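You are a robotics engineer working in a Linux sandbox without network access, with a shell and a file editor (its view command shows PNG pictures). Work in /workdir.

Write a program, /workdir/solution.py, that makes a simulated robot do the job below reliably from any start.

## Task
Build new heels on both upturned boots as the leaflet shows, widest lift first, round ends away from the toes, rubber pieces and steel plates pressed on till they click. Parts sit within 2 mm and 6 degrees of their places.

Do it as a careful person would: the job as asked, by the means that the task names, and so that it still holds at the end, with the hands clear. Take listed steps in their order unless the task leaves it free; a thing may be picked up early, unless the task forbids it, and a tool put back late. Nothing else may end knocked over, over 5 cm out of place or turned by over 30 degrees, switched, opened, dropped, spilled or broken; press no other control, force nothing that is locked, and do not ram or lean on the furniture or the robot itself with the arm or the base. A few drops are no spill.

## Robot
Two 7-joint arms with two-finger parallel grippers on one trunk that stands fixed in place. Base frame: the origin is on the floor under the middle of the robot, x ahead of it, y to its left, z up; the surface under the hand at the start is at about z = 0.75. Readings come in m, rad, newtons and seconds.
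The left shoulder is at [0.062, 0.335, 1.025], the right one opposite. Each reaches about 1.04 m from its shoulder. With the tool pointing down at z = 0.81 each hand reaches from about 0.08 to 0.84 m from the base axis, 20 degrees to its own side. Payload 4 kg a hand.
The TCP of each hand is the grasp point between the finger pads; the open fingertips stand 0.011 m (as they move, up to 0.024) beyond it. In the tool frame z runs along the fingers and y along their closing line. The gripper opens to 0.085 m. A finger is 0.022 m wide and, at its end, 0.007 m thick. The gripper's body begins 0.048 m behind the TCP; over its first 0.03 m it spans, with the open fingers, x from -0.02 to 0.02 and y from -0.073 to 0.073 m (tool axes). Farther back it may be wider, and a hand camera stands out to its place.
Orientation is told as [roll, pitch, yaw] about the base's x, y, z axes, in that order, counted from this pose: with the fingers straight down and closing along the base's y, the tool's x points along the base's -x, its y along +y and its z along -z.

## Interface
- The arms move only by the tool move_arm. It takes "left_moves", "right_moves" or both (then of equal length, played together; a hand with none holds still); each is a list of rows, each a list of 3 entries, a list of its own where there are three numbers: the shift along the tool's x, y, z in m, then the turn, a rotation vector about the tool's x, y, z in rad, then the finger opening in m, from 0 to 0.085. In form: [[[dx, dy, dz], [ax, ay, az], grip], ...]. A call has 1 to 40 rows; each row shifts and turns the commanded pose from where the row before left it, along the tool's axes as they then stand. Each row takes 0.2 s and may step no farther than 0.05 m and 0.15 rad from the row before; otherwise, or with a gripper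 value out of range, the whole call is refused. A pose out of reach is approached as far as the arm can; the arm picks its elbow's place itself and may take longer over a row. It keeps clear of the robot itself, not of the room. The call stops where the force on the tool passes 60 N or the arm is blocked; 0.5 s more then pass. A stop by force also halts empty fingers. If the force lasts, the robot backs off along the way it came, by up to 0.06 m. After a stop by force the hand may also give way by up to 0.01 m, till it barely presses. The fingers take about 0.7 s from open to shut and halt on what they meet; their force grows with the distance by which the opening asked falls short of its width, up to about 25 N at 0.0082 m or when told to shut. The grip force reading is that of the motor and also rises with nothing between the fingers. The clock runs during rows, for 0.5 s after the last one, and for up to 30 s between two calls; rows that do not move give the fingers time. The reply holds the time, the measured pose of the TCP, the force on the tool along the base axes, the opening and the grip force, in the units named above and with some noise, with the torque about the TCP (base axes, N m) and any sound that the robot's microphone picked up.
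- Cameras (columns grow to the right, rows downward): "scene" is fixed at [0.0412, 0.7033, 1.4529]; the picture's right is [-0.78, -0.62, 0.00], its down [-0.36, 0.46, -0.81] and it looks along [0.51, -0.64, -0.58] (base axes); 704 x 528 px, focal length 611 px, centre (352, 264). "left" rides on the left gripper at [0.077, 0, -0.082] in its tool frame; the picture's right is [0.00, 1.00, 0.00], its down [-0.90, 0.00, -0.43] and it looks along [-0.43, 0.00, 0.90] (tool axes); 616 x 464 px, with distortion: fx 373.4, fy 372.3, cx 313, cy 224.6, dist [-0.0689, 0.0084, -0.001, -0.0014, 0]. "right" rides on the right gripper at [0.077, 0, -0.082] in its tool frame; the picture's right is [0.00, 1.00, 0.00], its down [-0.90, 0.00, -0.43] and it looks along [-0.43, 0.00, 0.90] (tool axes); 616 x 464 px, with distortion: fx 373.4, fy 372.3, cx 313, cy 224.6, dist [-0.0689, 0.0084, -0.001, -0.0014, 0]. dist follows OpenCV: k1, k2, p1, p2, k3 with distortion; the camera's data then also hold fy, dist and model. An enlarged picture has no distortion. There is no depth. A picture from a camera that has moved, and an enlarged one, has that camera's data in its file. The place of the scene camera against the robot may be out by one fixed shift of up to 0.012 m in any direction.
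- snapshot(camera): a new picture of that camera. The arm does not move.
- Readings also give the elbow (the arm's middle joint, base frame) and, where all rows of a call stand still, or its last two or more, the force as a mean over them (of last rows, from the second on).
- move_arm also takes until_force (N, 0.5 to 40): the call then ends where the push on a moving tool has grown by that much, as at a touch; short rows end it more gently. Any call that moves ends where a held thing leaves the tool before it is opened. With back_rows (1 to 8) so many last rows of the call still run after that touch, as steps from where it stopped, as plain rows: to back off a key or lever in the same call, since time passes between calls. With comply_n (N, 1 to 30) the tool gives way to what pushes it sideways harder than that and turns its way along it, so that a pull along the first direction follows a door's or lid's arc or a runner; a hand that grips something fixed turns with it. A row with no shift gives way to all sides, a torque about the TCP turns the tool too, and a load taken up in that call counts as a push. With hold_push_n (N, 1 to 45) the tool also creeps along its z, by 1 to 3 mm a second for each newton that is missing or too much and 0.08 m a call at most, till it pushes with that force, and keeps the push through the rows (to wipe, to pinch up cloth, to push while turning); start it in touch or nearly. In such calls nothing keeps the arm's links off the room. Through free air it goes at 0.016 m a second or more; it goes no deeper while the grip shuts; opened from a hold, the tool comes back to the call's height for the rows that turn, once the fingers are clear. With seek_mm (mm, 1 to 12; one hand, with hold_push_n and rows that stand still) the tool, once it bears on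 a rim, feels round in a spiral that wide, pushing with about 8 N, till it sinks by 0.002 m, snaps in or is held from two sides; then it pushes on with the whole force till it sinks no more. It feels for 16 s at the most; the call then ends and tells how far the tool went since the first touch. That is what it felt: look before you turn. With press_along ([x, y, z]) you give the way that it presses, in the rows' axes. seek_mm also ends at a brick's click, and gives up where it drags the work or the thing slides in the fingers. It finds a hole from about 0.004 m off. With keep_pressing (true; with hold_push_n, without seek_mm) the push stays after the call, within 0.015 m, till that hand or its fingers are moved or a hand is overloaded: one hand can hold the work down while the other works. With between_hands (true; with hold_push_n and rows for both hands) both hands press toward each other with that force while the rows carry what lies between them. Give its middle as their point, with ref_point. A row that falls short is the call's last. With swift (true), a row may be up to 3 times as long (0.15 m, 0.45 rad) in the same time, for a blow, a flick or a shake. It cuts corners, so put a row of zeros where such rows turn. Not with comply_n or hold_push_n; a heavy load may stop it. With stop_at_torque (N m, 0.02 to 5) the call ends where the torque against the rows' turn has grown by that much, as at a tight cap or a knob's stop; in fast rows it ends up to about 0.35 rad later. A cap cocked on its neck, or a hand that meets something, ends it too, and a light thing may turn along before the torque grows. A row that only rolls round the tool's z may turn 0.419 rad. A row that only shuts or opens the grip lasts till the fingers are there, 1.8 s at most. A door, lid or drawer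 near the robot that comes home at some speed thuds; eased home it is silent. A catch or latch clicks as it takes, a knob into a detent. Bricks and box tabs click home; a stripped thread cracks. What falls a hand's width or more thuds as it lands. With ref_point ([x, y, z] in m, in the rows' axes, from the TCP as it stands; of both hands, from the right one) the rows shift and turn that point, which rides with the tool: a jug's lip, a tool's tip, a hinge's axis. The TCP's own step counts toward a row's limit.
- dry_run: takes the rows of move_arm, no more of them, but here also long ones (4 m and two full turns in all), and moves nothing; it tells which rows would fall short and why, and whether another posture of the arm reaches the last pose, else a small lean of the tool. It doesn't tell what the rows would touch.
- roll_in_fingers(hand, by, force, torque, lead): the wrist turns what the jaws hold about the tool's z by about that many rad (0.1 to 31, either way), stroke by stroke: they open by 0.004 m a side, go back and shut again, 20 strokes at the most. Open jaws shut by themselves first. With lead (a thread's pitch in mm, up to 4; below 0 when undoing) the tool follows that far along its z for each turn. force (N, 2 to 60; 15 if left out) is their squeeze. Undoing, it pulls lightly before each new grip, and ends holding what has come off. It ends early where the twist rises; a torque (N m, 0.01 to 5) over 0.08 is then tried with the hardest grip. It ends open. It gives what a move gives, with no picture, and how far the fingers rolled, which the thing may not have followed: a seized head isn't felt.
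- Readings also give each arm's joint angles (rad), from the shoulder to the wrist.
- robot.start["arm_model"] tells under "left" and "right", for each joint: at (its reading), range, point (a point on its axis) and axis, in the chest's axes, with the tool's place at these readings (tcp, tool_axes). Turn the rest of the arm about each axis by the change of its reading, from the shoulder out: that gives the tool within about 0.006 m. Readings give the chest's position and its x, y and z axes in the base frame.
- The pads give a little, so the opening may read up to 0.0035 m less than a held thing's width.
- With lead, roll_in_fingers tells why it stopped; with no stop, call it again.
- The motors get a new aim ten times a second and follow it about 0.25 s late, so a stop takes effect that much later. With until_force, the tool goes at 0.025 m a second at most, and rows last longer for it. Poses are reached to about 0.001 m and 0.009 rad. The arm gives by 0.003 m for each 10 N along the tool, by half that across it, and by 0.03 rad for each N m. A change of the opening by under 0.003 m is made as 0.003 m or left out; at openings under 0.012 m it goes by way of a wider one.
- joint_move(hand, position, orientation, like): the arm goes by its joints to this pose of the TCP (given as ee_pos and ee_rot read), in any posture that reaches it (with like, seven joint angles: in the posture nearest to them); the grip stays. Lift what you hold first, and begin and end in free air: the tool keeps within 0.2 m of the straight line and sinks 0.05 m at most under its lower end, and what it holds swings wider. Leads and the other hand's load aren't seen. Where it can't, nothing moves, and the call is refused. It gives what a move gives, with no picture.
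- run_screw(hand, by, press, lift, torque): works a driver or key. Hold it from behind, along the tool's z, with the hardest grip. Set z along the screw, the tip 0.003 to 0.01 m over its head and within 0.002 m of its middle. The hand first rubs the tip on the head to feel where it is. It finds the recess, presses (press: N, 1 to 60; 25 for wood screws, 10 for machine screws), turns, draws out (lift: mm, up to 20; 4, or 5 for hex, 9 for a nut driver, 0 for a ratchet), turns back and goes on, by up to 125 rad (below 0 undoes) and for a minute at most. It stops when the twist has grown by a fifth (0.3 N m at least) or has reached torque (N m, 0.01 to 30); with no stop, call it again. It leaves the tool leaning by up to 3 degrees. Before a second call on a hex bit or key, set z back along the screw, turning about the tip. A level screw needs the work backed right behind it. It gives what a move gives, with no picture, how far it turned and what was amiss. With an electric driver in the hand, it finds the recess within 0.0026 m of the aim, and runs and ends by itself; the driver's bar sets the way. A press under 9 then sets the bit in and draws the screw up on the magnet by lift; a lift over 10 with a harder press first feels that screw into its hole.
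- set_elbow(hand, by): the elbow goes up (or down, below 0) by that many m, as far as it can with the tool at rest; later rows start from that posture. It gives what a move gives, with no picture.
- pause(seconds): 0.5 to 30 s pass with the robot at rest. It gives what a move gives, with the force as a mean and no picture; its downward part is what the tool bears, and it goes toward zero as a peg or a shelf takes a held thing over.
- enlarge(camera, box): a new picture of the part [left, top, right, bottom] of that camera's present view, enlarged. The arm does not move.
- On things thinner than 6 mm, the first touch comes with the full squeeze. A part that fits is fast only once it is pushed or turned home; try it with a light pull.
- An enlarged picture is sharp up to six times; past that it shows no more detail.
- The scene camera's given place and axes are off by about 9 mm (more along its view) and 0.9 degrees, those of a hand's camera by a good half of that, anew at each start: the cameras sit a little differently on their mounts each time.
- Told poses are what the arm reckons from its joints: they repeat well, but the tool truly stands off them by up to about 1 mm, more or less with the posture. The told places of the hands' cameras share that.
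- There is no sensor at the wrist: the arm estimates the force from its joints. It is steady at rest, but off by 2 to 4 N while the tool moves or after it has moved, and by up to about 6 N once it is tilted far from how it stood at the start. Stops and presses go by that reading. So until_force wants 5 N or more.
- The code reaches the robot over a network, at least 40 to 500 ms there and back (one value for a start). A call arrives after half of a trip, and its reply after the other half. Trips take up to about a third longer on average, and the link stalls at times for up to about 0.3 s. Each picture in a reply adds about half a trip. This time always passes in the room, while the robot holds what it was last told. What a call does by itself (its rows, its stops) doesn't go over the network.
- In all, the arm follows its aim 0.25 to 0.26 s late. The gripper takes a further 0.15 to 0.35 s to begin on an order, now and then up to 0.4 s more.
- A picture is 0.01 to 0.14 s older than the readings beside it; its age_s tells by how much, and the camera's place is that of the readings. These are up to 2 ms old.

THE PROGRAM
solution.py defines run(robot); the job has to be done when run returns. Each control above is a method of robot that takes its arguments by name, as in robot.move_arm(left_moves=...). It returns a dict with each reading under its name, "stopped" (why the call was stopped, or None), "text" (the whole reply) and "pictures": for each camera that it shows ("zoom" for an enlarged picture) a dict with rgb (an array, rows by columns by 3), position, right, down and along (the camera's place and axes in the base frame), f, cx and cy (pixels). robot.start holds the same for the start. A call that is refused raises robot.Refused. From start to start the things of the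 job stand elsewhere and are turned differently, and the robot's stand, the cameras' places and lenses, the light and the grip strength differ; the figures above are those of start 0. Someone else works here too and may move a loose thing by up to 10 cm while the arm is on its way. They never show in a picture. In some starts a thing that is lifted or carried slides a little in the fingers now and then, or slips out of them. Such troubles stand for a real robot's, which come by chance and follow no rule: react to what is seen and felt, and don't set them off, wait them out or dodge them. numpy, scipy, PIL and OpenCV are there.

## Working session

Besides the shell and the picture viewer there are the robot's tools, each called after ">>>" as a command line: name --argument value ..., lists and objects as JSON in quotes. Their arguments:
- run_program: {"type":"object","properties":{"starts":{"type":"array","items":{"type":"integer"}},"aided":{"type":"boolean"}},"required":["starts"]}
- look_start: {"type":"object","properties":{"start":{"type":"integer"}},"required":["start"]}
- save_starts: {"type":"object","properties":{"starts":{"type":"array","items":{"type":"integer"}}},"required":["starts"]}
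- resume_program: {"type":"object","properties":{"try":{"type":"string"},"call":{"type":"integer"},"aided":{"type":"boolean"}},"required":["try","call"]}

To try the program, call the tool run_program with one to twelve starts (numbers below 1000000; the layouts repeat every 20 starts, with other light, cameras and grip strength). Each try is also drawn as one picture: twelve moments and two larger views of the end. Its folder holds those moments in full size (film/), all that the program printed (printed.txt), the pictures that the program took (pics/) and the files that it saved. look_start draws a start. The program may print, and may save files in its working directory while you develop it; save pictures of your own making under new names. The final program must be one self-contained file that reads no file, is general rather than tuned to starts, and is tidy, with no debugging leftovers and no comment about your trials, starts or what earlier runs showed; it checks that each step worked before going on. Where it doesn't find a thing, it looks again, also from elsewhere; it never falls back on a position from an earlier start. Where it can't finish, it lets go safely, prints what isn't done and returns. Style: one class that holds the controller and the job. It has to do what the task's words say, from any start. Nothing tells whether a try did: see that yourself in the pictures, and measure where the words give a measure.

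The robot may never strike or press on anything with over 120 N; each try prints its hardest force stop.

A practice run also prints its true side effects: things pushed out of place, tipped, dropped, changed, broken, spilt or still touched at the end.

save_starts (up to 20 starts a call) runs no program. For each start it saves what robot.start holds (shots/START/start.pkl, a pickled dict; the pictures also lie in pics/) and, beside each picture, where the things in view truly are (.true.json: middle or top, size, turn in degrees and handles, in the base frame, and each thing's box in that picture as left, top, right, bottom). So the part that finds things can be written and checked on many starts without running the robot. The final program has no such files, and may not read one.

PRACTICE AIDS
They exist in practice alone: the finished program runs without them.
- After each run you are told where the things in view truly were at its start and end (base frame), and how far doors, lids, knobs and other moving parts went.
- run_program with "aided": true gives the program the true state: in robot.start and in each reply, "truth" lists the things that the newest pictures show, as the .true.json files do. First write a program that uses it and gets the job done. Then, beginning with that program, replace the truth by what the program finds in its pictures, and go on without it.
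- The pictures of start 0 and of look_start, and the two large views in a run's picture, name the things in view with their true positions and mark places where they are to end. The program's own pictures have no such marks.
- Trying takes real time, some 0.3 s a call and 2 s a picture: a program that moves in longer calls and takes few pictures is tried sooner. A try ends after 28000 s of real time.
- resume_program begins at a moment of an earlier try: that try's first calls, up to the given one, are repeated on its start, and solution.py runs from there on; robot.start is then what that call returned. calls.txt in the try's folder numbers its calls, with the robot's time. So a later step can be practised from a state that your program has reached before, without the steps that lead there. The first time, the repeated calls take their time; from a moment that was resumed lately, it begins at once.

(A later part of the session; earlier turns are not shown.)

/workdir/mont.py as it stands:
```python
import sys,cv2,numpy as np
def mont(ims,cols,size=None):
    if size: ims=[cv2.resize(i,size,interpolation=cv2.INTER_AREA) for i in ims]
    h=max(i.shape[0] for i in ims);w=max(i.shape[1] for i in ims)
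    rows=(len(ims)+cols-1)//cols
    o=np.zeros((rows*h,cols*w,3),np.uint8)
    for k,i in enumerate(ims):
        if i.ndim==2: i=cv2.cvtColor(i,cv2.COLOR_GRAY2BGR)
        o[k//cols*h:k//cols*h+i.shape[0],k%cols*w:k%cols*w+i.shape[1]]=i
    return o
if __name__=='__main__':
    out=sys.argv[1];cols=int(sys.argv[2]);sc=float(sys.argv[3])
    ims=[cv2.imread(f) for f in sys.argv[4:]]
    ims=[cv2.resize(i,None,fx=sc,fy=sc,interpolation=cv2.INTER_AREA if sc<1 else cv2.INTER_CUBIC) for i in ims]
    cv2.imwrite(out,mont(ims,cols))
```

```bash
cd /workdir; cat > tr.py <<'E'
import json,pickle,numpy as np
def truth(s):
    seen={}
    for c in ['scene','left','right']:
        for t in json.load(open(f'shots/{s}/pics/000_{c}.true.json'))['things']:
            seen[(t['name'],tuple(t['centre']))]=t
    return list(seen.values())
if __name__=='__main__':
  for s in range(20):
    T=truth(s); d=pickle.load(open(f'shots/{s}/start.pkl','rb'))
    st=[t for t in T if t['name']=='boot last stand']
    st=st[0] if st else {'centre':[0,0,0],'yaw':-90}
    b=st
    print(s,'stand',st['centre'],st['yaw'],'L',d['left_ee_pos'],'R',d['right_ee_pos'],d['chest position'][2], d['pictures']['left']['f'])
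    a=np.radians(b['yaw']+90);R=np.array([[np.cos(a),np.sin(a)],[-np.sin(a),np.cos(a)]])
    print('    ',' '.join('%s%s%d'%(t['name'][:3],(R@(np.array(t['centre'][:2])-b['centre'][:2])*1000).round().astype(int).tolist(),round(t.get('yaw',0)-b['yaw'])) for t in sorted(T,key=lambda t:(t['name'],t['centre'][1])) if 'heel ' in t['name'] or 'rubber' in t['name']).replace(', ',','))
E
python3 tr.py
```

```text
0 stand [0.562, 0.015, 0.853] -90.0 L [0.3287, 0.1826, 1.182] R [0.4326, -0.1557, 1.1141] 1.0249 373.4
     med[-213,-280]0 med[-213,280]0 nar[-113,-185]6 nar[-112,185]-6 rub[-112,-280]0 rub[-112,280]0 ste[-16,-232]0 ste[-16,232]0 wid[-214,-185]-6 wid[-214,185]6
1 stand [0.662, 0.015, 0.853] -90.0 L [0.401, 0.2248, 1.1287] R [0.4438, -0.1203, 1.0651] 1.0247 373.4
     med[-213,-280]0 med[-213,280]0 nar[-113,-185]6 nar[-112,185]-6 rub[-112,-280]0 rub[-112,280]0 ste[-16,-232]0 ste[-16,232]0 wid[-214,-185]-6 wid[-214,185]6
2 stand [0.562, 0.115, 0.853] -90.0 L [0.3924, 0.3764, 1.1557] R [0.3748, -0.0395, 1.138] 1.0248 373.4
     med[-213,-280]0 med[-213,280]0 nar[-113,-185]6 nar[-112,185]-6 rub[-112,-280]0 rub[-112,280]0 ste[-16,-232]0 ste[-16,232]0 wid[-214,-185]-6 wid[-214,185]6
3 stand [0.662, -0.035, 0.853] -90.0 L [0.3602, 0.1089, 1.1553] R [0.3401, -0.1605, 1.1894] 1.0247 373.4
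     med[-213,-280]0 med[-213,280]0 nar[-113,-185]6 nar[-112,185]-6 rub[-112,-280]0 rub[-112,280]0 ste[-16,-232]0 ste[-16,232]0 wid[-214,-185]-6 wid[-214,185]6
4 stand [0.562, 0.065, 0.853] -90.0 L [0.4667, 0.3772, 1.1175] R [0.4394, -0.1354, 1.1139] 1.0246 373.4
     med[-213,-280]0 med[-213,280]0 nar[-113,-185]6 nar[-112,185]-6 rub[-112,-280]0 rub[-112,280]0 ste[-16,-232]0 ste[-16,232]0 wid[-214,-185]-6 wid[-214,185]6
5 stand [0.662, 0.015, 0.853] -90.0 L [0.4213, 0.1837, 1.1441] R [0.4257, -0.172, 1.1281] 1.025 373.4
     med[-213,-280]0 med[-213,280]0 nar[-113,-185]6 nar[-112,185]-6 rub[-112,-280]0 rub[-112,280]0 ste[-16,-232]0 ste[-16,232]0 wid[-214,-185]-6 wid[-214,185]6
6 stand [0.662, 0.015, 0.853] -90.0 L [0.4005, 0.2267, 1.0941] R [0.3622, -0.1009, 1.1509] 1.0247 373.4
     med[-213,-280]0 med[-213,280]0 nar[-113,-185]6 nar[-112,185]-6 rub[-112,-280]0 rub[-112,280]0 ste[-16,-232]0 ste[-16,232]0 wid[-214,-185]-6 wid[-214,185]6
7 stand [0.512, 0.015, 0.853] -90.0 L [0.4055, 0.2159, 1.1749] R [0.441, -0.1306, 1.1371] 1.0248 373.4
     med[-213,-280]0 med[-213,280]0 nar[-113,-185]6 nar[-112,185]-6 rub[-112,-280]0 rub[-112,280]0 ste[-16,-232]0 ste[-16,232]0 wid[-214,-185]-6 wid[-214,185]6
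8 stand [0.662, 0.015, 0.853] -90.0 L [0.4034, 0.2213, 1.1767] R [0.4336, -0.1543, 1.1393] 1.0248 373.4
     med[-213,-280]0 med[-213,280]0 nar[-113,-185]6 nar[-112,185]-6 rub[-112,-280]0 rub[-112,280]0 ste[-16,-232]0 ste[-16,232]0 wid[-214,-185]-6 wid[-214,185]6
9 stand [0.612, 0.115, 0.853] -90.0 L [0.4905, 0.3904, 1.1014] R [0.4551, -0.0675, 1.1107] 1.0247 373.4
     med[-213,-280]0 med[-213,280]0 nar[-113,-185]6 nar[-112,185]-6 rub[-112,-280]0 rub[-112,280]0 ste[-16,-232]0 ste[-16,232]0 wid[-214,-185]-6 wid[-214,185]6
10 stand [0.562, 0.115, 0.853] -90.0 L [0.4143, 0.3529, 1.1707] R [0.3741, -0.0411, 1.1066] 1.025 373.4
     med[-213,-280]0 med[-213,280]0 nar[-113,-185]6 nar[-112,185]-6 rub[-112,-280]0 rub[-112,280]0 ste[-16,-232]0 ste[-16,232]0 wid[-214,-185]-6 wid[-214,185]6
11 stand [0.562, 0.015, 0.853] -90.0 L [0.3984, 0.2301, 1.0953] R [0.4443, -0.1182, 1.1006] 1.0249 373.4
     med[-213,-280]0 med[-213,280]0 nar[-113,-185]6 nar[-112,185]-6 rub[-112,-280]0 rub[-112,280]0 ste[-16,-232]0 ste[-16,232]0 wid[-214,-185]-6 wid[-214,185]6
12 stand [0.662, 0.065, 0.853] -90.0 L [0.3893, 0.2453, 1.154] R [0.37, -0.0664, 1.1786] 1.0247 373.4
     med[-213,-280]0 med[-213,280]0 nar[-113,-185]6 nar[-112,185]-6 rub[-112,-280]0 rub[-112,280]0 ste[-16,-232]0 ste[-16,232]0 wid[-214,-185]-6 wid[-214,185]6
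13 stand [0.612, -0.035, 0.853] -90.0 L [0.4247, 0.1755, 1.149] R [0.3938, -0.237, 1.1502] 1.0248 373.4
     med[-213,-280]0 med[-213,280]0 nar[-113,-185]6 nar[-112,185]-6 rub[-112,-280]0 rub[-112,280]0 ste[-16,-232]0 ste[-16,232]0 wid[-214,-185]-6 wid[-214,185]6
14 stand [0.612, 0.115, 0.853] -90.0 L [0.4477, 0.3079, 1.1009] R [0.4474, -0.105, 1.1081] 1.0249 373.4
     med[-213,-280]0 med[-213,280]0 nar[-113,-185]6 nar[-112,185]-6 rub[-112,-280]0 rub[-112,280]0 ste[-16,-232]0 ste[-16,232]0 wid[-214,-185]-6 wid[-214,185]6
15 stand [0.662, 0.015, 0.853] -90.0 L [0.4156, 0.1967, 1.0962] R [0.4401, -0.1343, 1.0908] 1.0248 373.4
     med[-213,-280]0 med[-213,280]0 nar[-113,-185]6 nar[-112,185]-6 rub[-112,-280]0 rub[-112,280]0 ste[-16,-232]0 ste[-16,232]0 wid[-214,-185]-6 wid[-214,185]6
16 stand [0.562, -0.035, 0.853] -90.0 L [0.3626, 0.1006, 1.1411] R [0.4307, -0.1622, 1.0913] 1.0248 373.4
     med[-213,-280]0 med[-213,280]0 nar[-113,-185]6 nar[-112,185]-6 rub[-112,-280]0 rub[-112,280]0 ste[-16,-232]0 ste[-16,232]0 wid[-214,-185]-6 wid[-214,185]6
17 stand [0.512, 0.015, 0.853] -90.0 L [0.4041, 0.2198, 1.1763] R [0.443, -0.1234, 1.1112] 1.0248 373.4
     med[-213,-280]0 med[-213,280]0 nar[-113,-185]6 nar[-112,185]-6 rub[-112,-280]0 rub[-112,280]0 ste[-16,-232]0 ste[-16,232]0 wid[-214,-185]-6 wid[-214,185]6
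18 stand [0.562, 0.015, 0.853] -90.0 L [0.3982, 0.2293, 1.1755] R [0.4334, -0.153, 1.126] 1.0248 373.4
     med[-213,-280]0 med[-213,280]0 nar[-113,-185]6 nar[-112,185]-6 rub[-112,-280]0 rub[-112,280]0 ste[-16,-232]0 ste[-16,232]0 wid[-214,-185]-6 wid[-214,185]6
19 stand [0.562, 0.015, 0.853] -90.0 L [0.4201, 0.187, 1.0938] R [0.4391, -0.1379, 1.088] 1.0246 373.4
     med[-213,-280]0 med[-213,280]0 nar[-113,-185]6 nar[-112,185]-6 rub[-112,-280]0 rub[-112,280]0 ste[-16,-232]0 ste[-16,232]0 wid[-214,-185]-6 wid[-214,185]6
```

```bash
cd /workdir; cat > base.py <<'E'
import numpy as np, cv2, pickle
from scipy.spatial.transform import Rotation as Rot
R0=np.diag([-1.,1.,-1.])
def rpy(r): return Rot.from_euler('xyz',r).as_matrix()@R0
class B:
    def __init__(s,robot):
        s.r=robot; s.last=robot.start; s.grip={'left':.085,'right':.085}; s.n=0
    def pose(s,h): return np.array(s.last[h+'_ee_pos']),rpy(s.last[h+'_ee_rot'])
    def rows(s,h,p,R,grip=None,step=.04,p0=None,Rs=None):
        if p0 is None: p0,Rs=s.pose(h)
        if grip is not None: s.grip[h]=grip
        rv=Rot.from_matrix(Rs.T@R).as_rotvec(); d=np.array(p)-p0
        n=max(1,int(np.ceil(max(np.linalg.norm(d)/step,np.linalg.norm(rv)/.12))))
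        out=[];Rc=Rs
        for i in range(n):
            out.append([(Rc.T@d/n).tolist(),(rv/n).tolist(),s.grip[h]]); Rc=Rc@Rot.from_rotvec(rv/n).as_matrix()
        return out
    def go(s,h,p,R,grip=None,step=.04,still=0,**k):
        rows=s.rows(h,p,R,grip,step)+[[[0,0,0],[0,0,0],s.grip[h]]]*still
        s.last=s.r.move_arm(**{h+'_moves':rows},**k)
        q,Q=s.pose(h)
        print('go',h,np.round(p,4),'err mm',np.round((q-p)*1000,1),np.round(Rot.from_matrix(Q@R.T).as_rotvec(),4),'F',s.last[h+'_contact_force'],'w',s.last[h+'_width'],s.last[h+'_grasp_force'],s.last['stopped'],'t',s.last['time_s'],list(s.last.get('pictures',{})))
        return s.last
    def save(s,name,r,h=None):
        pickle.dump(dict(r),open(name+'.pkl','wb'))
    def snap(s,h,name):
        r=s.r.snapshot(camera=h); s.save(name,r); return r
    def zoom(s,h,box,name):
        r=s.r.enlarge(camera=h,box=box); s.save(name,r); return r
E
cat base.py > solution.py; cat >> solution.py <<'E'
def run(robot):
    b=B(robot)
    b.zoom('scene',[30,110,290,370],'leaf')
    b.zoom('scene',[260,340,440,490],'parts')
    b.zoom('scene',[260,345,320,390],'plate')
    b.zoom('scene',[350,190,470,290],'heel')
    r=b.go('left',[.50,.2,1.12],rpy([0,0,0]))
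    print(r['text']); print(r.keys())
    b.go('left',[.58,.2,1.05],rpy([0,-.5,0]))
    r=b.snap('left','leaf2'); print(r['text'])
    r=b.zoom('left',[100,80,400,305],'leaf3');print(r['text'])
    b.go('left',[.50,.25,1.0],rpy([0,0,0]))
    b.go('left',[.546,.247,.83],rpy([0,0,0]))
    b.snap('left','pl')
    b.zoom('left',[213,120,413,270],'pl2')
    b.go('left',[.45,.295,.83],rpy([0,0,0]))
    b.snap('left','ru')
    b.go('left',[.348,.2,.83],rpy([0,0,0]))
    b.snap('left','wi')
    b.go('left',[.40,.2,1.02],rpy([0,0,0]))
    b.go('left',[.48,.07,1.0],rpy([0,0,0]))
    b.snap('left','he')
E
```

```text
(no output)
```

>>> run_program --starts '[0]' --aided true

```text
start 0: the program ran to its end; ended at 17 s after 19 calls; force stops 0; side effects: none; picture: runs/003_start0/film.png
truly, at the start (base frame, m): wide heel lift middle [0.348, 0.2, 0.772], turned -84.0 degrees; medium heel lift middle [0.349, 0.295, 0.772], turned -90.0 degrees; narrow heel lift middle [0.45, 0.2, 0.772], turned -96.0 degrees; wide heel lift middle [0.348, -0.17, 0.772], turned -96.0 degrees; medium heel lift middle [0.349, -0.265, 0.772], turned -90.0 degrees; narrow heel lift middle [0.449, -0.17, 0.772], turned -84.0 degrees; rubber top piece middle [0.45, 0.295, 0.773], turned -90.0 degrees; steel heel plate middle [0.546, 0.247, 0.768], turned -90.0 degrees; rubber top piece middle [0.45, -0.265, 0.773], turned -90.0 degrees; steel heel plate middle [0.546, -0.217, 0.768], turned -90.0 degrees; boot last stand middle [0.562, 0.015, 0.853], turned -90.0 degrees; heeling board middle [0.495, 0.015, 0.759], turned -90.0 degrees
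truly, at the end (base frame, m): wide heel lift middle [0.348, 0.2, 0.772], turned -84.0 degrees; medium heel lift middle [0.349, 0.295, 0.772], turned -90.0 degrees; narrow heel lift middle [0.45, 0.2, 0.772], turned -96.0 degrees; wide heel lift middle [0.348, -0.17, 0.772], turned -96.0 degrees; medium heel lift middle [0.349, -0.265, 0.772], turned -90.0 degrees; narrow heel lift middle [0.449, -0.17, 0.772], turned -84.0 degrees; rubber top piece middle [0.45, 0.295, 0.773], turned -90.0 degrees; steel heel plate middle [0.546, 0.247, 0.768], turned -90.0 degrees; rubber top piece middle [0.45, -0.265, 0.773], turned -90.0 degrees; steel heel plate middle [0.546, -0.217, 0.768], turned -90.0 degrees; boot last stand middle [0.562, 0.015, 0.853], turned -90.0 degrees; heeling board middle [0.495, 0.015, 0.759], turned -90.0 degrees; boot heel leaflet middle [0.838, 0.185, 0.883], turned -89.0 degrees; black polish lid middle [0.61, 0.41, 0.764], turned -80.0 degrees; black polish tin middle [0.61, 0.41, 0.758], turned -80.0 degrees
go left [0.5  0.2  1.12] err mm [ 0.1 -0.3 -0.9] [0.    0.002 0.   ] F [-0.9, -0.6, 0.5] w 0.0852 0.1 None t 3.2 []
time_s: 3.2
left_ee_pos: [0.5001, 0.1997, 1.1191]
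left_ee_rot: [0.0, 0.002, 0.0]
left_contact_force: [-0.9, -0.6, 0.5]
left_torque: [0.03, -0.17, 0.06]
left_width: 0.0852
left_grasp_force: 0.1
left_joint angles: [0.26, 0.354, -0.038, 1.189, 0.012, 1.602, 2.847]
left_elbow: [0.2019, 0.2981, 1.4199]
right_ee_pos: [0.4327, -0.1558, 1.1142]
right_ee_rot: [0.0, 0.0, 0.0]
right_contact_force: [-0.5, 1.0, 0.3]
right_torque: [-0.16, -0.11, -0.03]
right_width: 0.0852
right_grasp_force: 0.0
right_joint angles: [0.012, 0.283, -0.588, 1.356, 0.155, 1.548, 2.555]
right_elbow: [0.174, -0.3351, 1.4302]
left joints allow a turn about the tool's z of: [0.175, -6.283]
chest position: [0.0, -0.0, 1.0249]
chest axes: [[1.0, 0.0, 0.0], [0.0, 1.0, 0.0], [0.0, 0.0, 1.0]]
dict_keys(['stopped', 'text', 'time_s', 'left_ee_pos', 'left_ee_rot', 'left_contact_force', 'left_torque', 'left_width', 'left_grasp_force', 'left_joint angles', 'left_elbow', 'right_ee_pos', 'right_ee_rot', 'right_contact_force', 'right_torque', 'right_width', 'right_grasp_force', 'right_joint angles', 'right_elbow', "left joints allow a turn about the tool's z of", 'chest position', 'chest axes', 'truth', 'pictures'])
go left [0.58 0.2  1.05] err mm [0.  0.4 2.1] [ 0.0044  0.001  -0.0046] F [1.6, 1.1, 2.1] w 0.0852 0.0 None t 5.0 []
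taken
1.99 times; it has an f, cx and cy of its own
go left [0.5  0.25 1.  ] err mm [ 0.  -1.2 -0.4] [-0.003 -0.009  0.001] F [0.9, -0.9, 1.1] w 0.0852 0.1 None t 7.4 []
go left [0.546 0.247 0.83 ] err mm [-1.3  0.1 -1.9] [-0.     0.009  0.002] F [-0.6, -0.6, 0.8] w 0.0852 0.1 None t 9.2 []
go left [0.45  0.295 0.83 ] err mm [-0.3  0.4 -0.1] [-0.003 -0.004  0.002] F [0.5, -2.5, 1.7] w 0.0852 0.1 None t 11.2 []
go left [0.348 0.2   0.83 ] err mm [-0.2  0.1  0.2] [-0.001 -0.002  0.004] F [1.1, -0.2, 1.7] w 0.0852 0.0 None t 13.2 []
go left [0.4  0.2  1.02] err mm [ 1.5 -0.9  0.2] [ 0.002 -0.    -0.007] F [-1.3, -1.1, 0.0] w 0.0852 0.1 None t 15.3 []
go left [0.48 0.07 1.  ] err mm [ 0.  -0.2 -1.1] [0.002 0.002 0.004] F [-0.4, -0.9, -0.1] w 0.0852 0.1 None t 16.9 []
```

```bash
cd /workdir; ls runs/003_start0 runs/003_start0/pics; cat runs/003_start0/calls.txt; cat runs/003_start0/pics/*zoom*.json | head -c 1500
```

```text
runs/003_start0:
calls.txt
film
film.png
he.pkl
heel.pkl
leaf.pkl
leaf2.pkl
leaf3.pkl
parts.pkl
pics
pl.pkl
pl2.pkl
plate.pkl
printed.txt
ru.pkl
solution.py
wi.pkl

runs/003_start0/pics:
000_left.json
000_left.png
000_right.json
000_right.png
000_scene.json
000_scene.png
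001_zoom.json
001_zoom.png
002_zoom.json
002_zoom.png
003_zoom.json
003_zoom.png
004_zoom.json
004_zoom.png
007_left.json
007_left.png
009_zoom.json
009_zoom.png
012_left.json
012_left.png
013_zoom.json
013_zoom.png
016_left.json
016_left.png
018_left.json
018_left.png
022_left.json
022_left.png
1 0.1 s enlarge
2 0.5 s enlarge
3 0.9 s enlarge
4 1.2 s enlarge
5 3.2 s move_arm
6 5.0 s move_arm
7 5.2 s snapshot
8 5.6 s enlarge
9 7.4 s move_arm
10 9.2 s move_arm
11 9.4 s snapshot
12 9.8 s enlarge
13 11.2 s move_arm
14 11.4 s snapshot
15 13.2 s move_arm
16 13.5 s snapshot
17 15.3 s move_arm
18 16.9 s move_arm
19 17.1 s snapshot
{"position": [0.0412, 0.7033, 1.4529], "right": [-0.7817, -0.6237, 0.0], "down": [-0.3635, 0.4556, -0.8126], "along": [0.5068, -0.6352, -0.5829], "f": 1240.7, "cx": 714.8, "cy": 312.7, "age_s": 0.086}{"position": [0.0412, 0.7033, 1.4529], "right": [-0.7817, -0.6237, 0.0], "down": [-0.3635, 0.4556, -0.8126], "along": [0.5068, -0.6352, -0.5829], "f": 2150.6, "cx": 359.0, "cy": -267.5, "age_s": 0.046}{"position": [0.0412, 0.7033, 1.4529], "right": [-0.7817, -0.6237, 0.0], "down": [-0.3635, 0.4556, -0.8126], "along": [0.5068, -0.6352, -0.5829], "f": 7168.7, "cx": 1079.5, "cy": -950.4, "age_s": 0.073}{"position": [0.0412, 0.7033, 1.4529], "right": [-0.7817, -0.6237, 0.0], "down": [-0.3635, 0.4556, -0.8126], "along": [0.5068, -0.6352, -0.5829], "f": 3225.9, "cx": 45.8, "cy": 390.7, "age_s": 0.1}{"position": [0.4738, 0.2006, 1.0856], "right": [0.0019, 1.0, 0.0028], "down": [0.5865, -0.0034, 0.81], "along": [0.81, 0.0001, -0.5865], "f": 742.7, "cx": 438.2, "cy": 297.1, "age_s": 0.052}{"position": [0.4688, 0.247, 0.9103], "right": [-0.0029, 1.0, -0.0002], "down": [0.906, 0.0027, 0.4233], "along": [0.4233, 0.001, -0.906], "f": 1135.8, "cx": 307.5, "cy": 322.3, "age_s":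 0.046}
```

View /workdir/runs/003_start0/film.png

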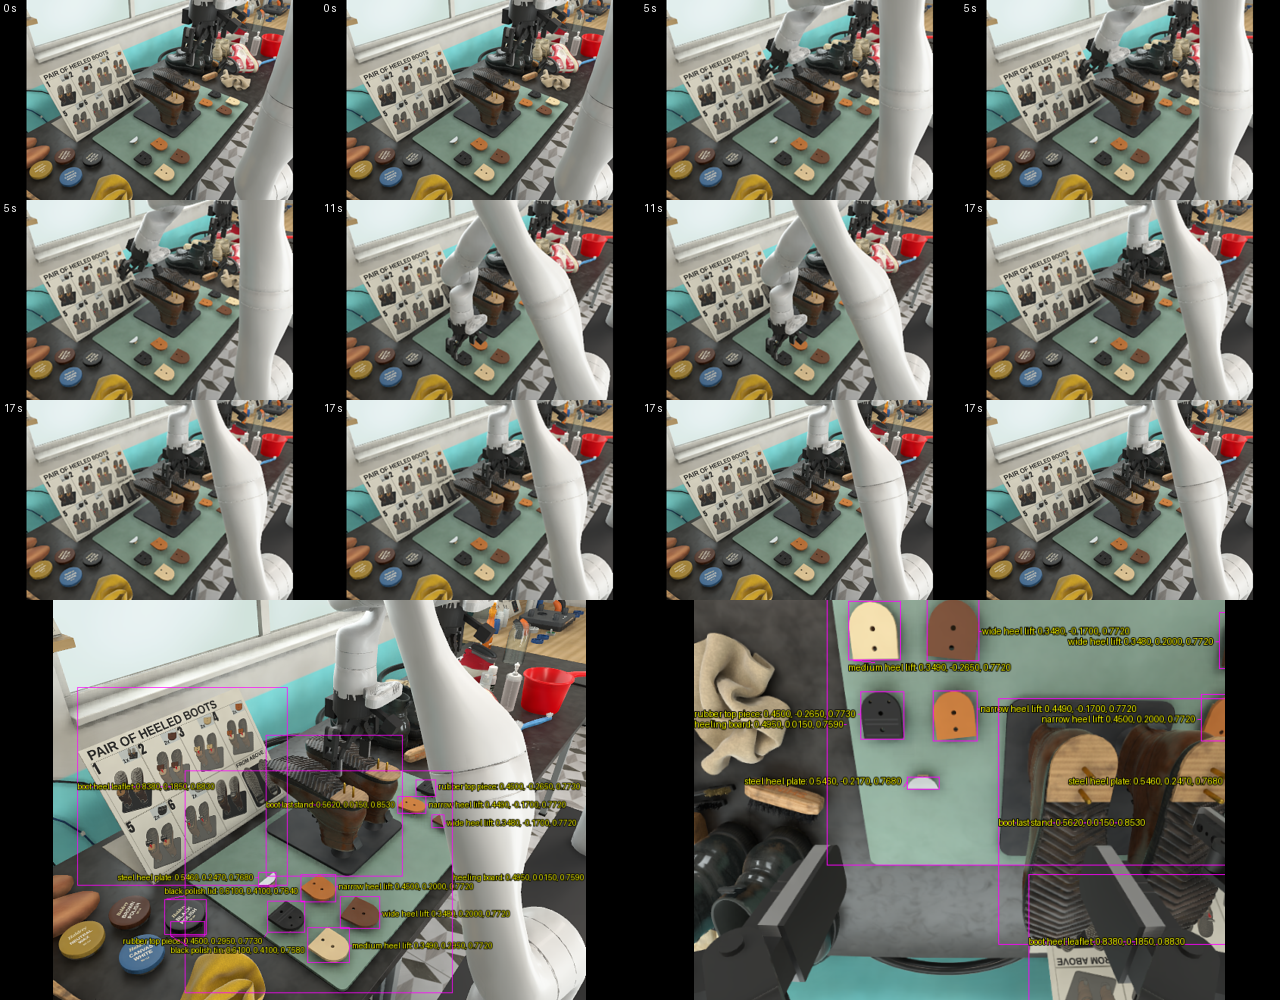

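```bash
cd /workdir; P=runs/003_start0/pics; python3 -c "
import cv2
from mont import mont
P='$P/'
a=[cv2.imread(P+f) for f in ['001_zoom.png','002_zoom.png','003_zoom.png','004_zoom.png']]
a+=[cv2.rotate(cv2.imread(P+f),cv2.ROTATE_180) for f in ['007_left.png','009_zoom.png']]
cv2.imwrite('v/a.png',mont(a,3))
a=[cv2.imread(P+f) for f in ['012_left.png','013_zoom.png','016_left.png','018_left.png','022_left.png']]
cv2.imwrite('v/b.png',mont(a,3))
"
```

```text
(no output)
```

View /workdir/v/a.png

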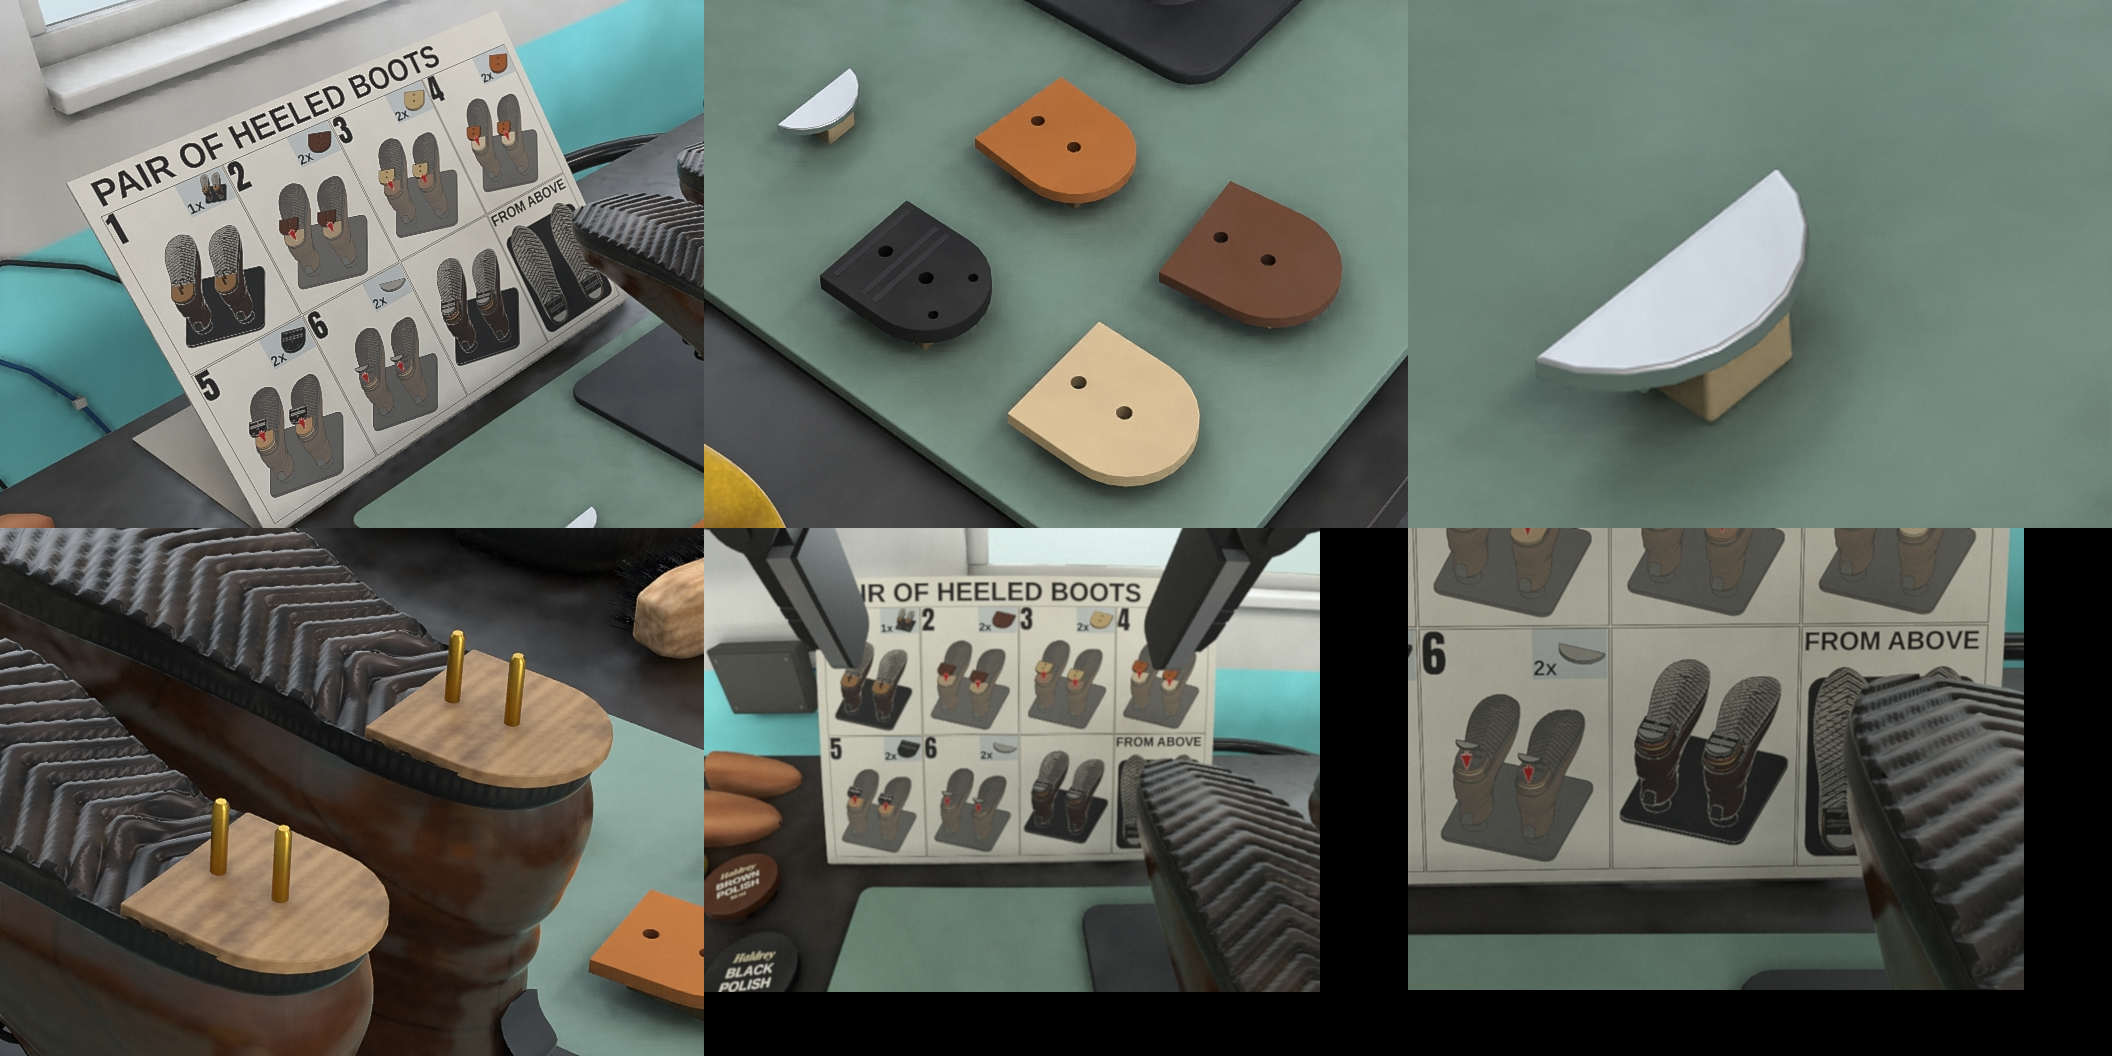

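View /workdir/v/b.png

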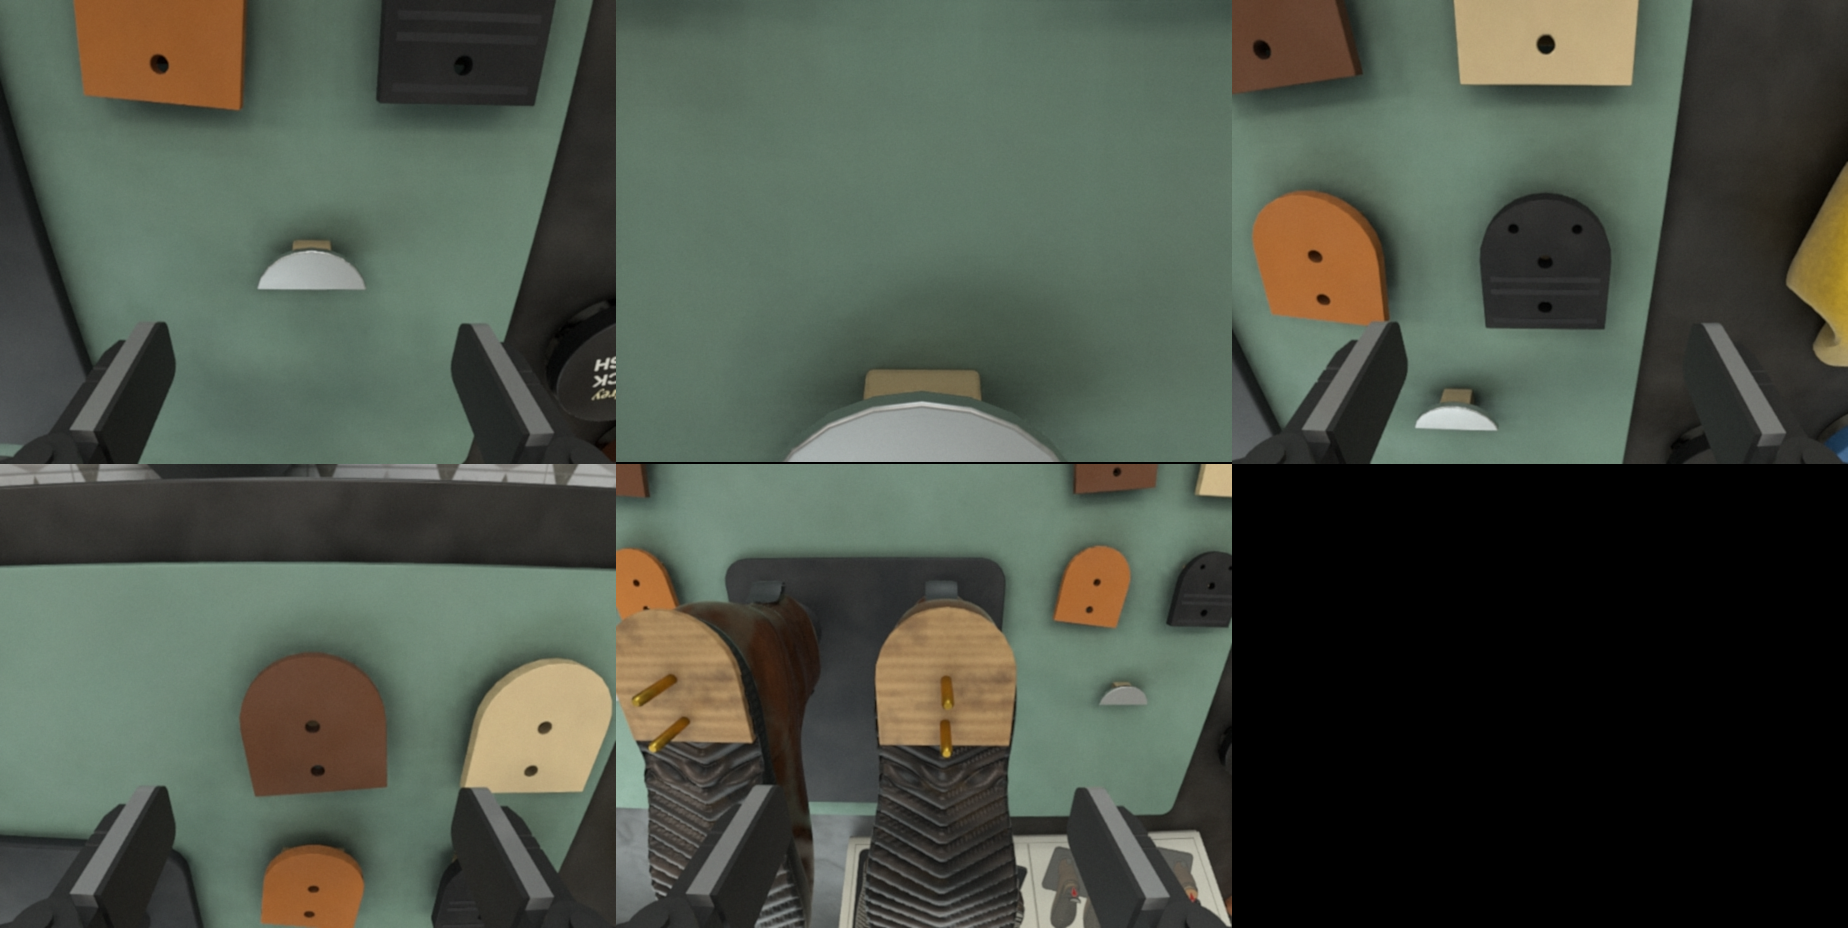

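```bash
cd /workdir; cat base.py > solution.py; cat >> solution.py <<'E'
CAMP=np.array([.077,0,-.082]); CAMA=np.array([-.4294,0,.9031])
def run(robot):
    b=B(robot); h='left'
    def view(pt,d,yaw,tilt=0,roll=0):
        R=Rot.from_euler('z',yaw).as_matrix()@rpy([roll,tilt,0])
        p=np.array(pt)-R@(CAMP+CAMA*d)
        b.go(h,p,R,still=1)
    def zoomat(name,pt,size):
        p,R=b.pose(h)
        q=R.T@(np.array(pt)-p)-CAMP
        z=q@CAMA; u=313+373.4*q[1]/z; v=224.6+372.3*(q@np.array([-.9031,0,-.4294]))/z
        w=size*373/z/2
        box=[int(max(0,u-w)),int(max(0,v-w*.75)),int(min(616,u+w)),int(min(464,v+w*.75))]
        b.zoom(h,box,name)
    c=[.40,.25,.775]
    k=0
    for d,yaw,tilt,roll in [(.3,0,0,0),(.24,0,.4,0),(.3,.0,-.2,0),(.26,0,.2,.3),(.36,.8,.2,0),(.30,1.57,.43,0),(.30,2.3,.43,0),(.28,3.14,.3,0),(.28,4.0,.1,0),(.26,4.7,0,0)]:
        view(c,d,yaw,tilt,roll)
        r=b.snap(h,'cal%d'%k); k+=1
        print('   ',r['left_ee_pos'],b.last['left_ee_pos'],r['left_joint angles'])
    for yaw in [4.7]:
        view([.546,.247,.77],.17,yaw,0)
        b.snap(h,'p0')
        zoomat('p0z',[.546,.247,.77],.08)
    view(c,.3,3.1,.3);view(c,.3,1.5,.4);view(c,.3,0,0)
    for n,pt in [('wide',[.348,.2,.775]),('med',[.349,.295,.775]),('nar',[.45,.2,.775]),('rub',[.45,.295,.777]),('pla',[.546,.247,.773])]:
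        for j,t in enumerate([.43,0]):
            view(pt,.17,0,t)
            zoomat(n+str(j),pt,.11 if n!='pla' else .07)
    # servo tests
    p=np.array([.45,.25,.9])
    b.go(h,p,rpy([0,0,0]))
    for i in range(3):
        b.last=robot.move_arm(left_moves=[[[0,0,0],[0,0,0],.085]]*3); print('zero',b.last['left_ee_pos'],b.last['left_ee_rot'],b.last['left_contact_force'])
    for i in range(3): b.go(h,p,rpy([0,0,0]))
    for i in range(8):
        b.last=robot.move_arm(left_moves=[[[0,.0003,0],[0,0,0],.085]]); print('y+.3',b.last['left_ee_pos'],b.last['left_ee_rot'])
    for i in range(8):
        b.last=robot.move_arm(left_moves=[[[.0003,0,0],[0,0,0],.085]]); print('x-.3',b.last['left_ee_pos'],b.last['left_ee_rot'])
    b.go(h,[.40,.25,1.05],rpy([0,0,0]))
    hp=[.47,.07,.925]
    for j,(d,yaw,t,ro) in enumerate([(.2,0,0,0),(.19,0,.43,0),(.2,0,-.35,0),(.2,1.57,0,0)]):
        view(hp,d,yaw,t,ro); b.snap(h,'heel%d'%j); zoomat('heelz%d'%j,hp,.12)
    b.zoom('scene',[260,345,320,390],'plate')
E
```

```text
(no output)
```

>>> run_program --starts '[0]'

```text
start 0: the program crashed; ended at 3 s after 2 calls; force stops 0; side effects: none; picture: runs/004_start0/film.png
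truly, at the start (base frame, m): wide heel lift middle [0.348, 0.2, 0.772], turned -84.0 degrees; medium heel lift middle [0.349, 0.295, 0.772], turned -90.0 degrees; narrow heel lift middle [0.45, 0.2, 0.772], turned -96.0 degrees; wide heel lift middle [0.348, -0.17, 0.772], turned -96.0 degrees; medium heel lift middle [0.349, -0.265, 0.772], turned -90.0 degrees; narrow heel lift middle [0.449, -0.17, 0.772], turned -84.0 degrees; rubber top piece middle [0.45, 0.295, 0.773], turned -90.0 degrees; steel heel plate middle [0.546, 0.247, 0.768], turned -90.0 degrees; rubber top piece middle [0.45, -0.265, 0.773], turned -90.0 degrees; steel heel plate middle [0.546, -0.217, 0.768], turned -90.0 degrees; boot last stand middle [0.562, 0.015, 0.853], turned -90.0 degrees; heeling board middle [0.495, 0.015, 0.759], turned -90.0 degrees
truly, at the end (base frame, m): wide heel lift middle [0.348, 0.2, 0.772], turned -84.0 degrees; medium heel lift middle [0.349, 0.295, 0.772], turned -90.0 degrees; narrow heel lift middle [0.45, 0.2, 0.772], turned -96.0 degrees; wide heel lift middle [0.348, -0.17, 0.772], turned -96.0 degrees; medium heel lift middle [0.349, -0.265, 0.772], turned -90.0 degrees; narrow heel lift middle [0.449, -0.17, 0.772], turned -84.0 degrees; rubber top piece middle [0.45, 0.295, 0.773], turned -90.0 degrees; steel heel plate middle [0.546, 0.247, 0.768], turned -90.0 degrees; rubber top piece middle [0.45, -0.265, 0.773], turned -90.0 degrees; steel heel plate middle [0.546, -0.217, 0.768], turned -90.0 degrees; yellow duster middle [0.399, 0.479, 0.767], its own corners [[0.306, 0.513, 0.751], [0.309, 0.43, 0.759], [0.49, 0.477, 0.751], [0.409, 0.584, 0.751]], 28% lying open; boot last stand middle [0.562, 0.015, 0.853], turned -90.0 degrees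; heeling board middle [0.495, 0.015, 0.759], turned -90.0 degrees; black polish lid middle [0.61, 0.41, 0.764], turned -80.0 degrees; black polish tin middle [0.61, 0.41, 0.758], turned -80.0 degrees; canvas white lid middle [0.6, 0.51, 0.764], turned -105.0 degrees
go left [0.3482 0.25   0.9639] err mm [-0.5 -0.3  0.1] [0.    0.002 0.   ] F [0.9, 0.2, 1.0] w 0.0852 0.1 None t 2.1 []
Traceback (most recent call last):
  File "solution.py", line 49, in run
    print('   ',r['left_ee_pos'],b.last['left_ee_pos'],r['left_joint angles'])
                ~^^^^^^^^^^^^^^^
KeyError: 'left_ee_pos'
```

```bash
cd /workdir; sed -i "s/print('   ',r\['left_ee_pos'\],b.last\['left_ee_pos'\],r\['left_joint angles'\])/print('   ',b.last['left_joint angles'],list(r))/" solution.py; grep -n "joint angles" solution.py
```

```text
49:        print('   ',b.last['left_joint angles'],list(r))
```

>>> run_program --starts '[0]' --aided true

```text
start 0: the program ran to its end; ended at 99 s after 83 calls; force stops 0; side effects: none; picture: runs/005_start0/film.png
truly, at the start (base frame, m): wide heel lift middle [0.348, 0.2, 0.772], turned -84.0 degrees; medium heel lift middle [0.349, 0.295, 0.772], turned -90.0 degrees; narrow heel lift middle [0.45, 0.2, 0.772], turned -96.0 degrees; wide heel lift middle [0.348, -0.17, 0.772], turned -96.0 degrees; medium heel lift middle [0.349, -0.265, 0.772], turned -90.0 degrees; narrow heel lift middle [0.449, -0.17, 0.772], turned -84.0 degrees; rubber top piece middle [0.45, 0.295, 0.773], turned -90.0 degrees; steel heel plate middle [0.546, 0.247, 0.768], turned -90.0 degrees; rubber top piece middle [0.45, -0.265, 0.773], turned -90.0 degrees; steel heel plate middle [0.546, -0.217, 0.768], turned -90.0 degrees; boot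 last stand middle [0.562, 0.015, 0.853], turned -90.0 degrees; heeling board middle [0.495, 0.015, 0.759], turned -90.0 degrees
truly, at the end (base frame, m): wide heel lift middle [0.348, 0.2, 0.772], turned -84.0 degrees; medium heel lift middle [0.349, 0.295, 0.772], turned -90.0 degrees; narrow heel lift middle [0.45, 0.2, 0.772], turned -96.0 degrees; wide heel lift middle [0.348, -0.17, 0.772], turned -96.0 degrees; medium heel lift middle [0.349, -0.265, 0.772], turned -90.0 degrees; narrow heel lift middle [0.449, -0.17, 0.772], turned -84.0 degrees; rubber top piece middle [0.45, 0.295, 0.773], turned -90.0 degrees; steel heel plate middle [0.546, 0.247, 0.768], turned -90.0 degrees; rubber top piece middle [0.45, -0.265, 0.773], turned -90.0 degrees; steel heel plate middle [0.546, -0.217, 0.768], turned -90.0 degrees; boot last stand middle [0.562, 0.015, 0.853], turned -90.0 degrees; heeling board middle [0.495, 0.015, 0.759], turned -90.0 degrees; boot heel leaflet middle [0.838, 0.185, 0.883], turned -89.0 degrees
ne t 54.5 []
go left [0.454  0.295  0.8485] err mm [ 1.  -0.5 -0.3] [-0.    -0.001 -0.002] F [1.0, -1.4, 2.2] w 0.0852 0.0 None t 56.6 []
go left [0.5795 0.247  0.8363] err mm [0.  0.1 0.1] [-0.0009 -0.001  -0.0016] F [-1.7, -0.6, 2.3] w 0.0852 0.0 None t 58.9 []
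go left [0.55   0.247  0.8445] err mm [0.2 0.5 0.3] [0.005 0.002 0.005] F [0.6, -0.7, 1.1] w 0.0852 0.1 None t 61.0 []
go left [0.45 0.25 0.9 ] err mm [-0.3  0.4 -1.1] [-0.002 -0.004 -0.003] F [0.8, -0.9, 0.0] w 0.0852 0.1 None t 62.8 []
zero [0.4496, 0.2506, 0.899] [-0.002, -0.002, -0.003] [1.7, -1.5, 0.7]
zero [0.4496, 0.2505, 0.899] [-0.002, -0.002, -0.003] [1.7, -1.3, 0.6]
zero [0.4496, 0.2505, 0.899] [-0.002, -0.002, -0.003] [1.7, -1.3, 0.7]
go left [0.45 0.25 0.9 ] err mm [ 0.2 -0.3  0.2] [-0.002 -0.002 -0.003] F [0.1, -0.9, 0.2] w 0.0852 0.1 None t 67.8 []
go left [0.45 0.25 0.9 ] err mm [ 0.3 -0.1  0.1] [-0.002 -0.002 -0.003] F [0.0, -0.9, 0.2] w 0.0852 0.0 None t 68.7 []
go left [0.45 0.25 0.9 ] err mm [-0.7  0.7  0.3] [0.005 0.004 0.005] F [-0.3, 0.2, 0.3] w 0.0852 0.0 None t 69.6 []
y+.3 [0.4495, 0.2506, 0.9002] [0.005, 0.004, 0.005]
y+.3 [0.4495, 0.2506, 0.9003] [0.005, 0.004, 0.005]
y+.3 [0.4495, 0.2506, 0.9002] [0.005, 0.004, 0.005]
y+.3 [0.4498, 0.2515, 0.9] [0.005, 0.004, 0.005]
y+.3 [0.4499, 0.2512, 0.9001] [0.005, 0.004, 0.005]
y+.3 [0.4491, 0.2521, 0.8998] [0.005, 0.004, 0.005]
y+.3 [0.4501, 0.2528, 0.9002] [0.005, 0.004, 0.005]
y+.3 [0.45, 0.2527, 0.9001] [0.005, 0.004, 0.005]
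x-.3 [0.45, 0.2527, 0.9001] [0.005, 0.004, 0.005]
x-.3 [0.4491, 0.2521, 0.9002] [0.005, 0.004, 0.005]
x-.3 [0.4485, 0.2528, 0.9] [0.005, 0.004, 0.005]
x-.3 [0.4485, 0.2528, 0.9] [0.005, 0.004, 0.005]
x-.3 [0.4485, 0.2528, 0.9] [0.005, 0.004, 0.005]
x-.3 [0.4485, 0.2528, 0.9] [0.005, 0.004, 0.005]
x-.3 [0.4478, 0.2521, 0.9002] [0.005, 0.004, 0.005]
x-.3 [0.4478, 0.2522, 0.9002] [0.005, 0.004, 0.005]
go left [0.4  0.25 1.05] err mm [-1.   0.8 -0.5] [-0.002 -0.002  0.005] F [0.8, -1.3, -1.8] w 0.0852 0.0 None t 86.1 []
go left [0.4611 0.07   1.0236] err mm [-0.7 -0.1  0.2] [-0.002  0.    -0.003] F [-1.5, 1.5, 1.0] w 0.0852 0.1 None t 88.0 []
go left [0.5032 0.07   1.0083] err mm [ 0.4 -0.3  0.4] [-0.0045  0.001  -0.0039] F [-1.1, -2.1, 2.1] w 0.0852 0.1 None t 90.5 []
go left [0.4278 0.07   1.0146] err mm [-0.6  0.2 -0.6] [0.0028 0.001  0.001 ] F [1.0, 2.6, 0.2] w 0.0852 0.0 None t 93.5 []
go left [0.47   0.0611 1.0236] err mm [0.9 0.1 0.4] [0.005 0.003 0.001] F [-2.7, -1.4, 0.1] w 0.0852 0.1 None t 98.0 []
```

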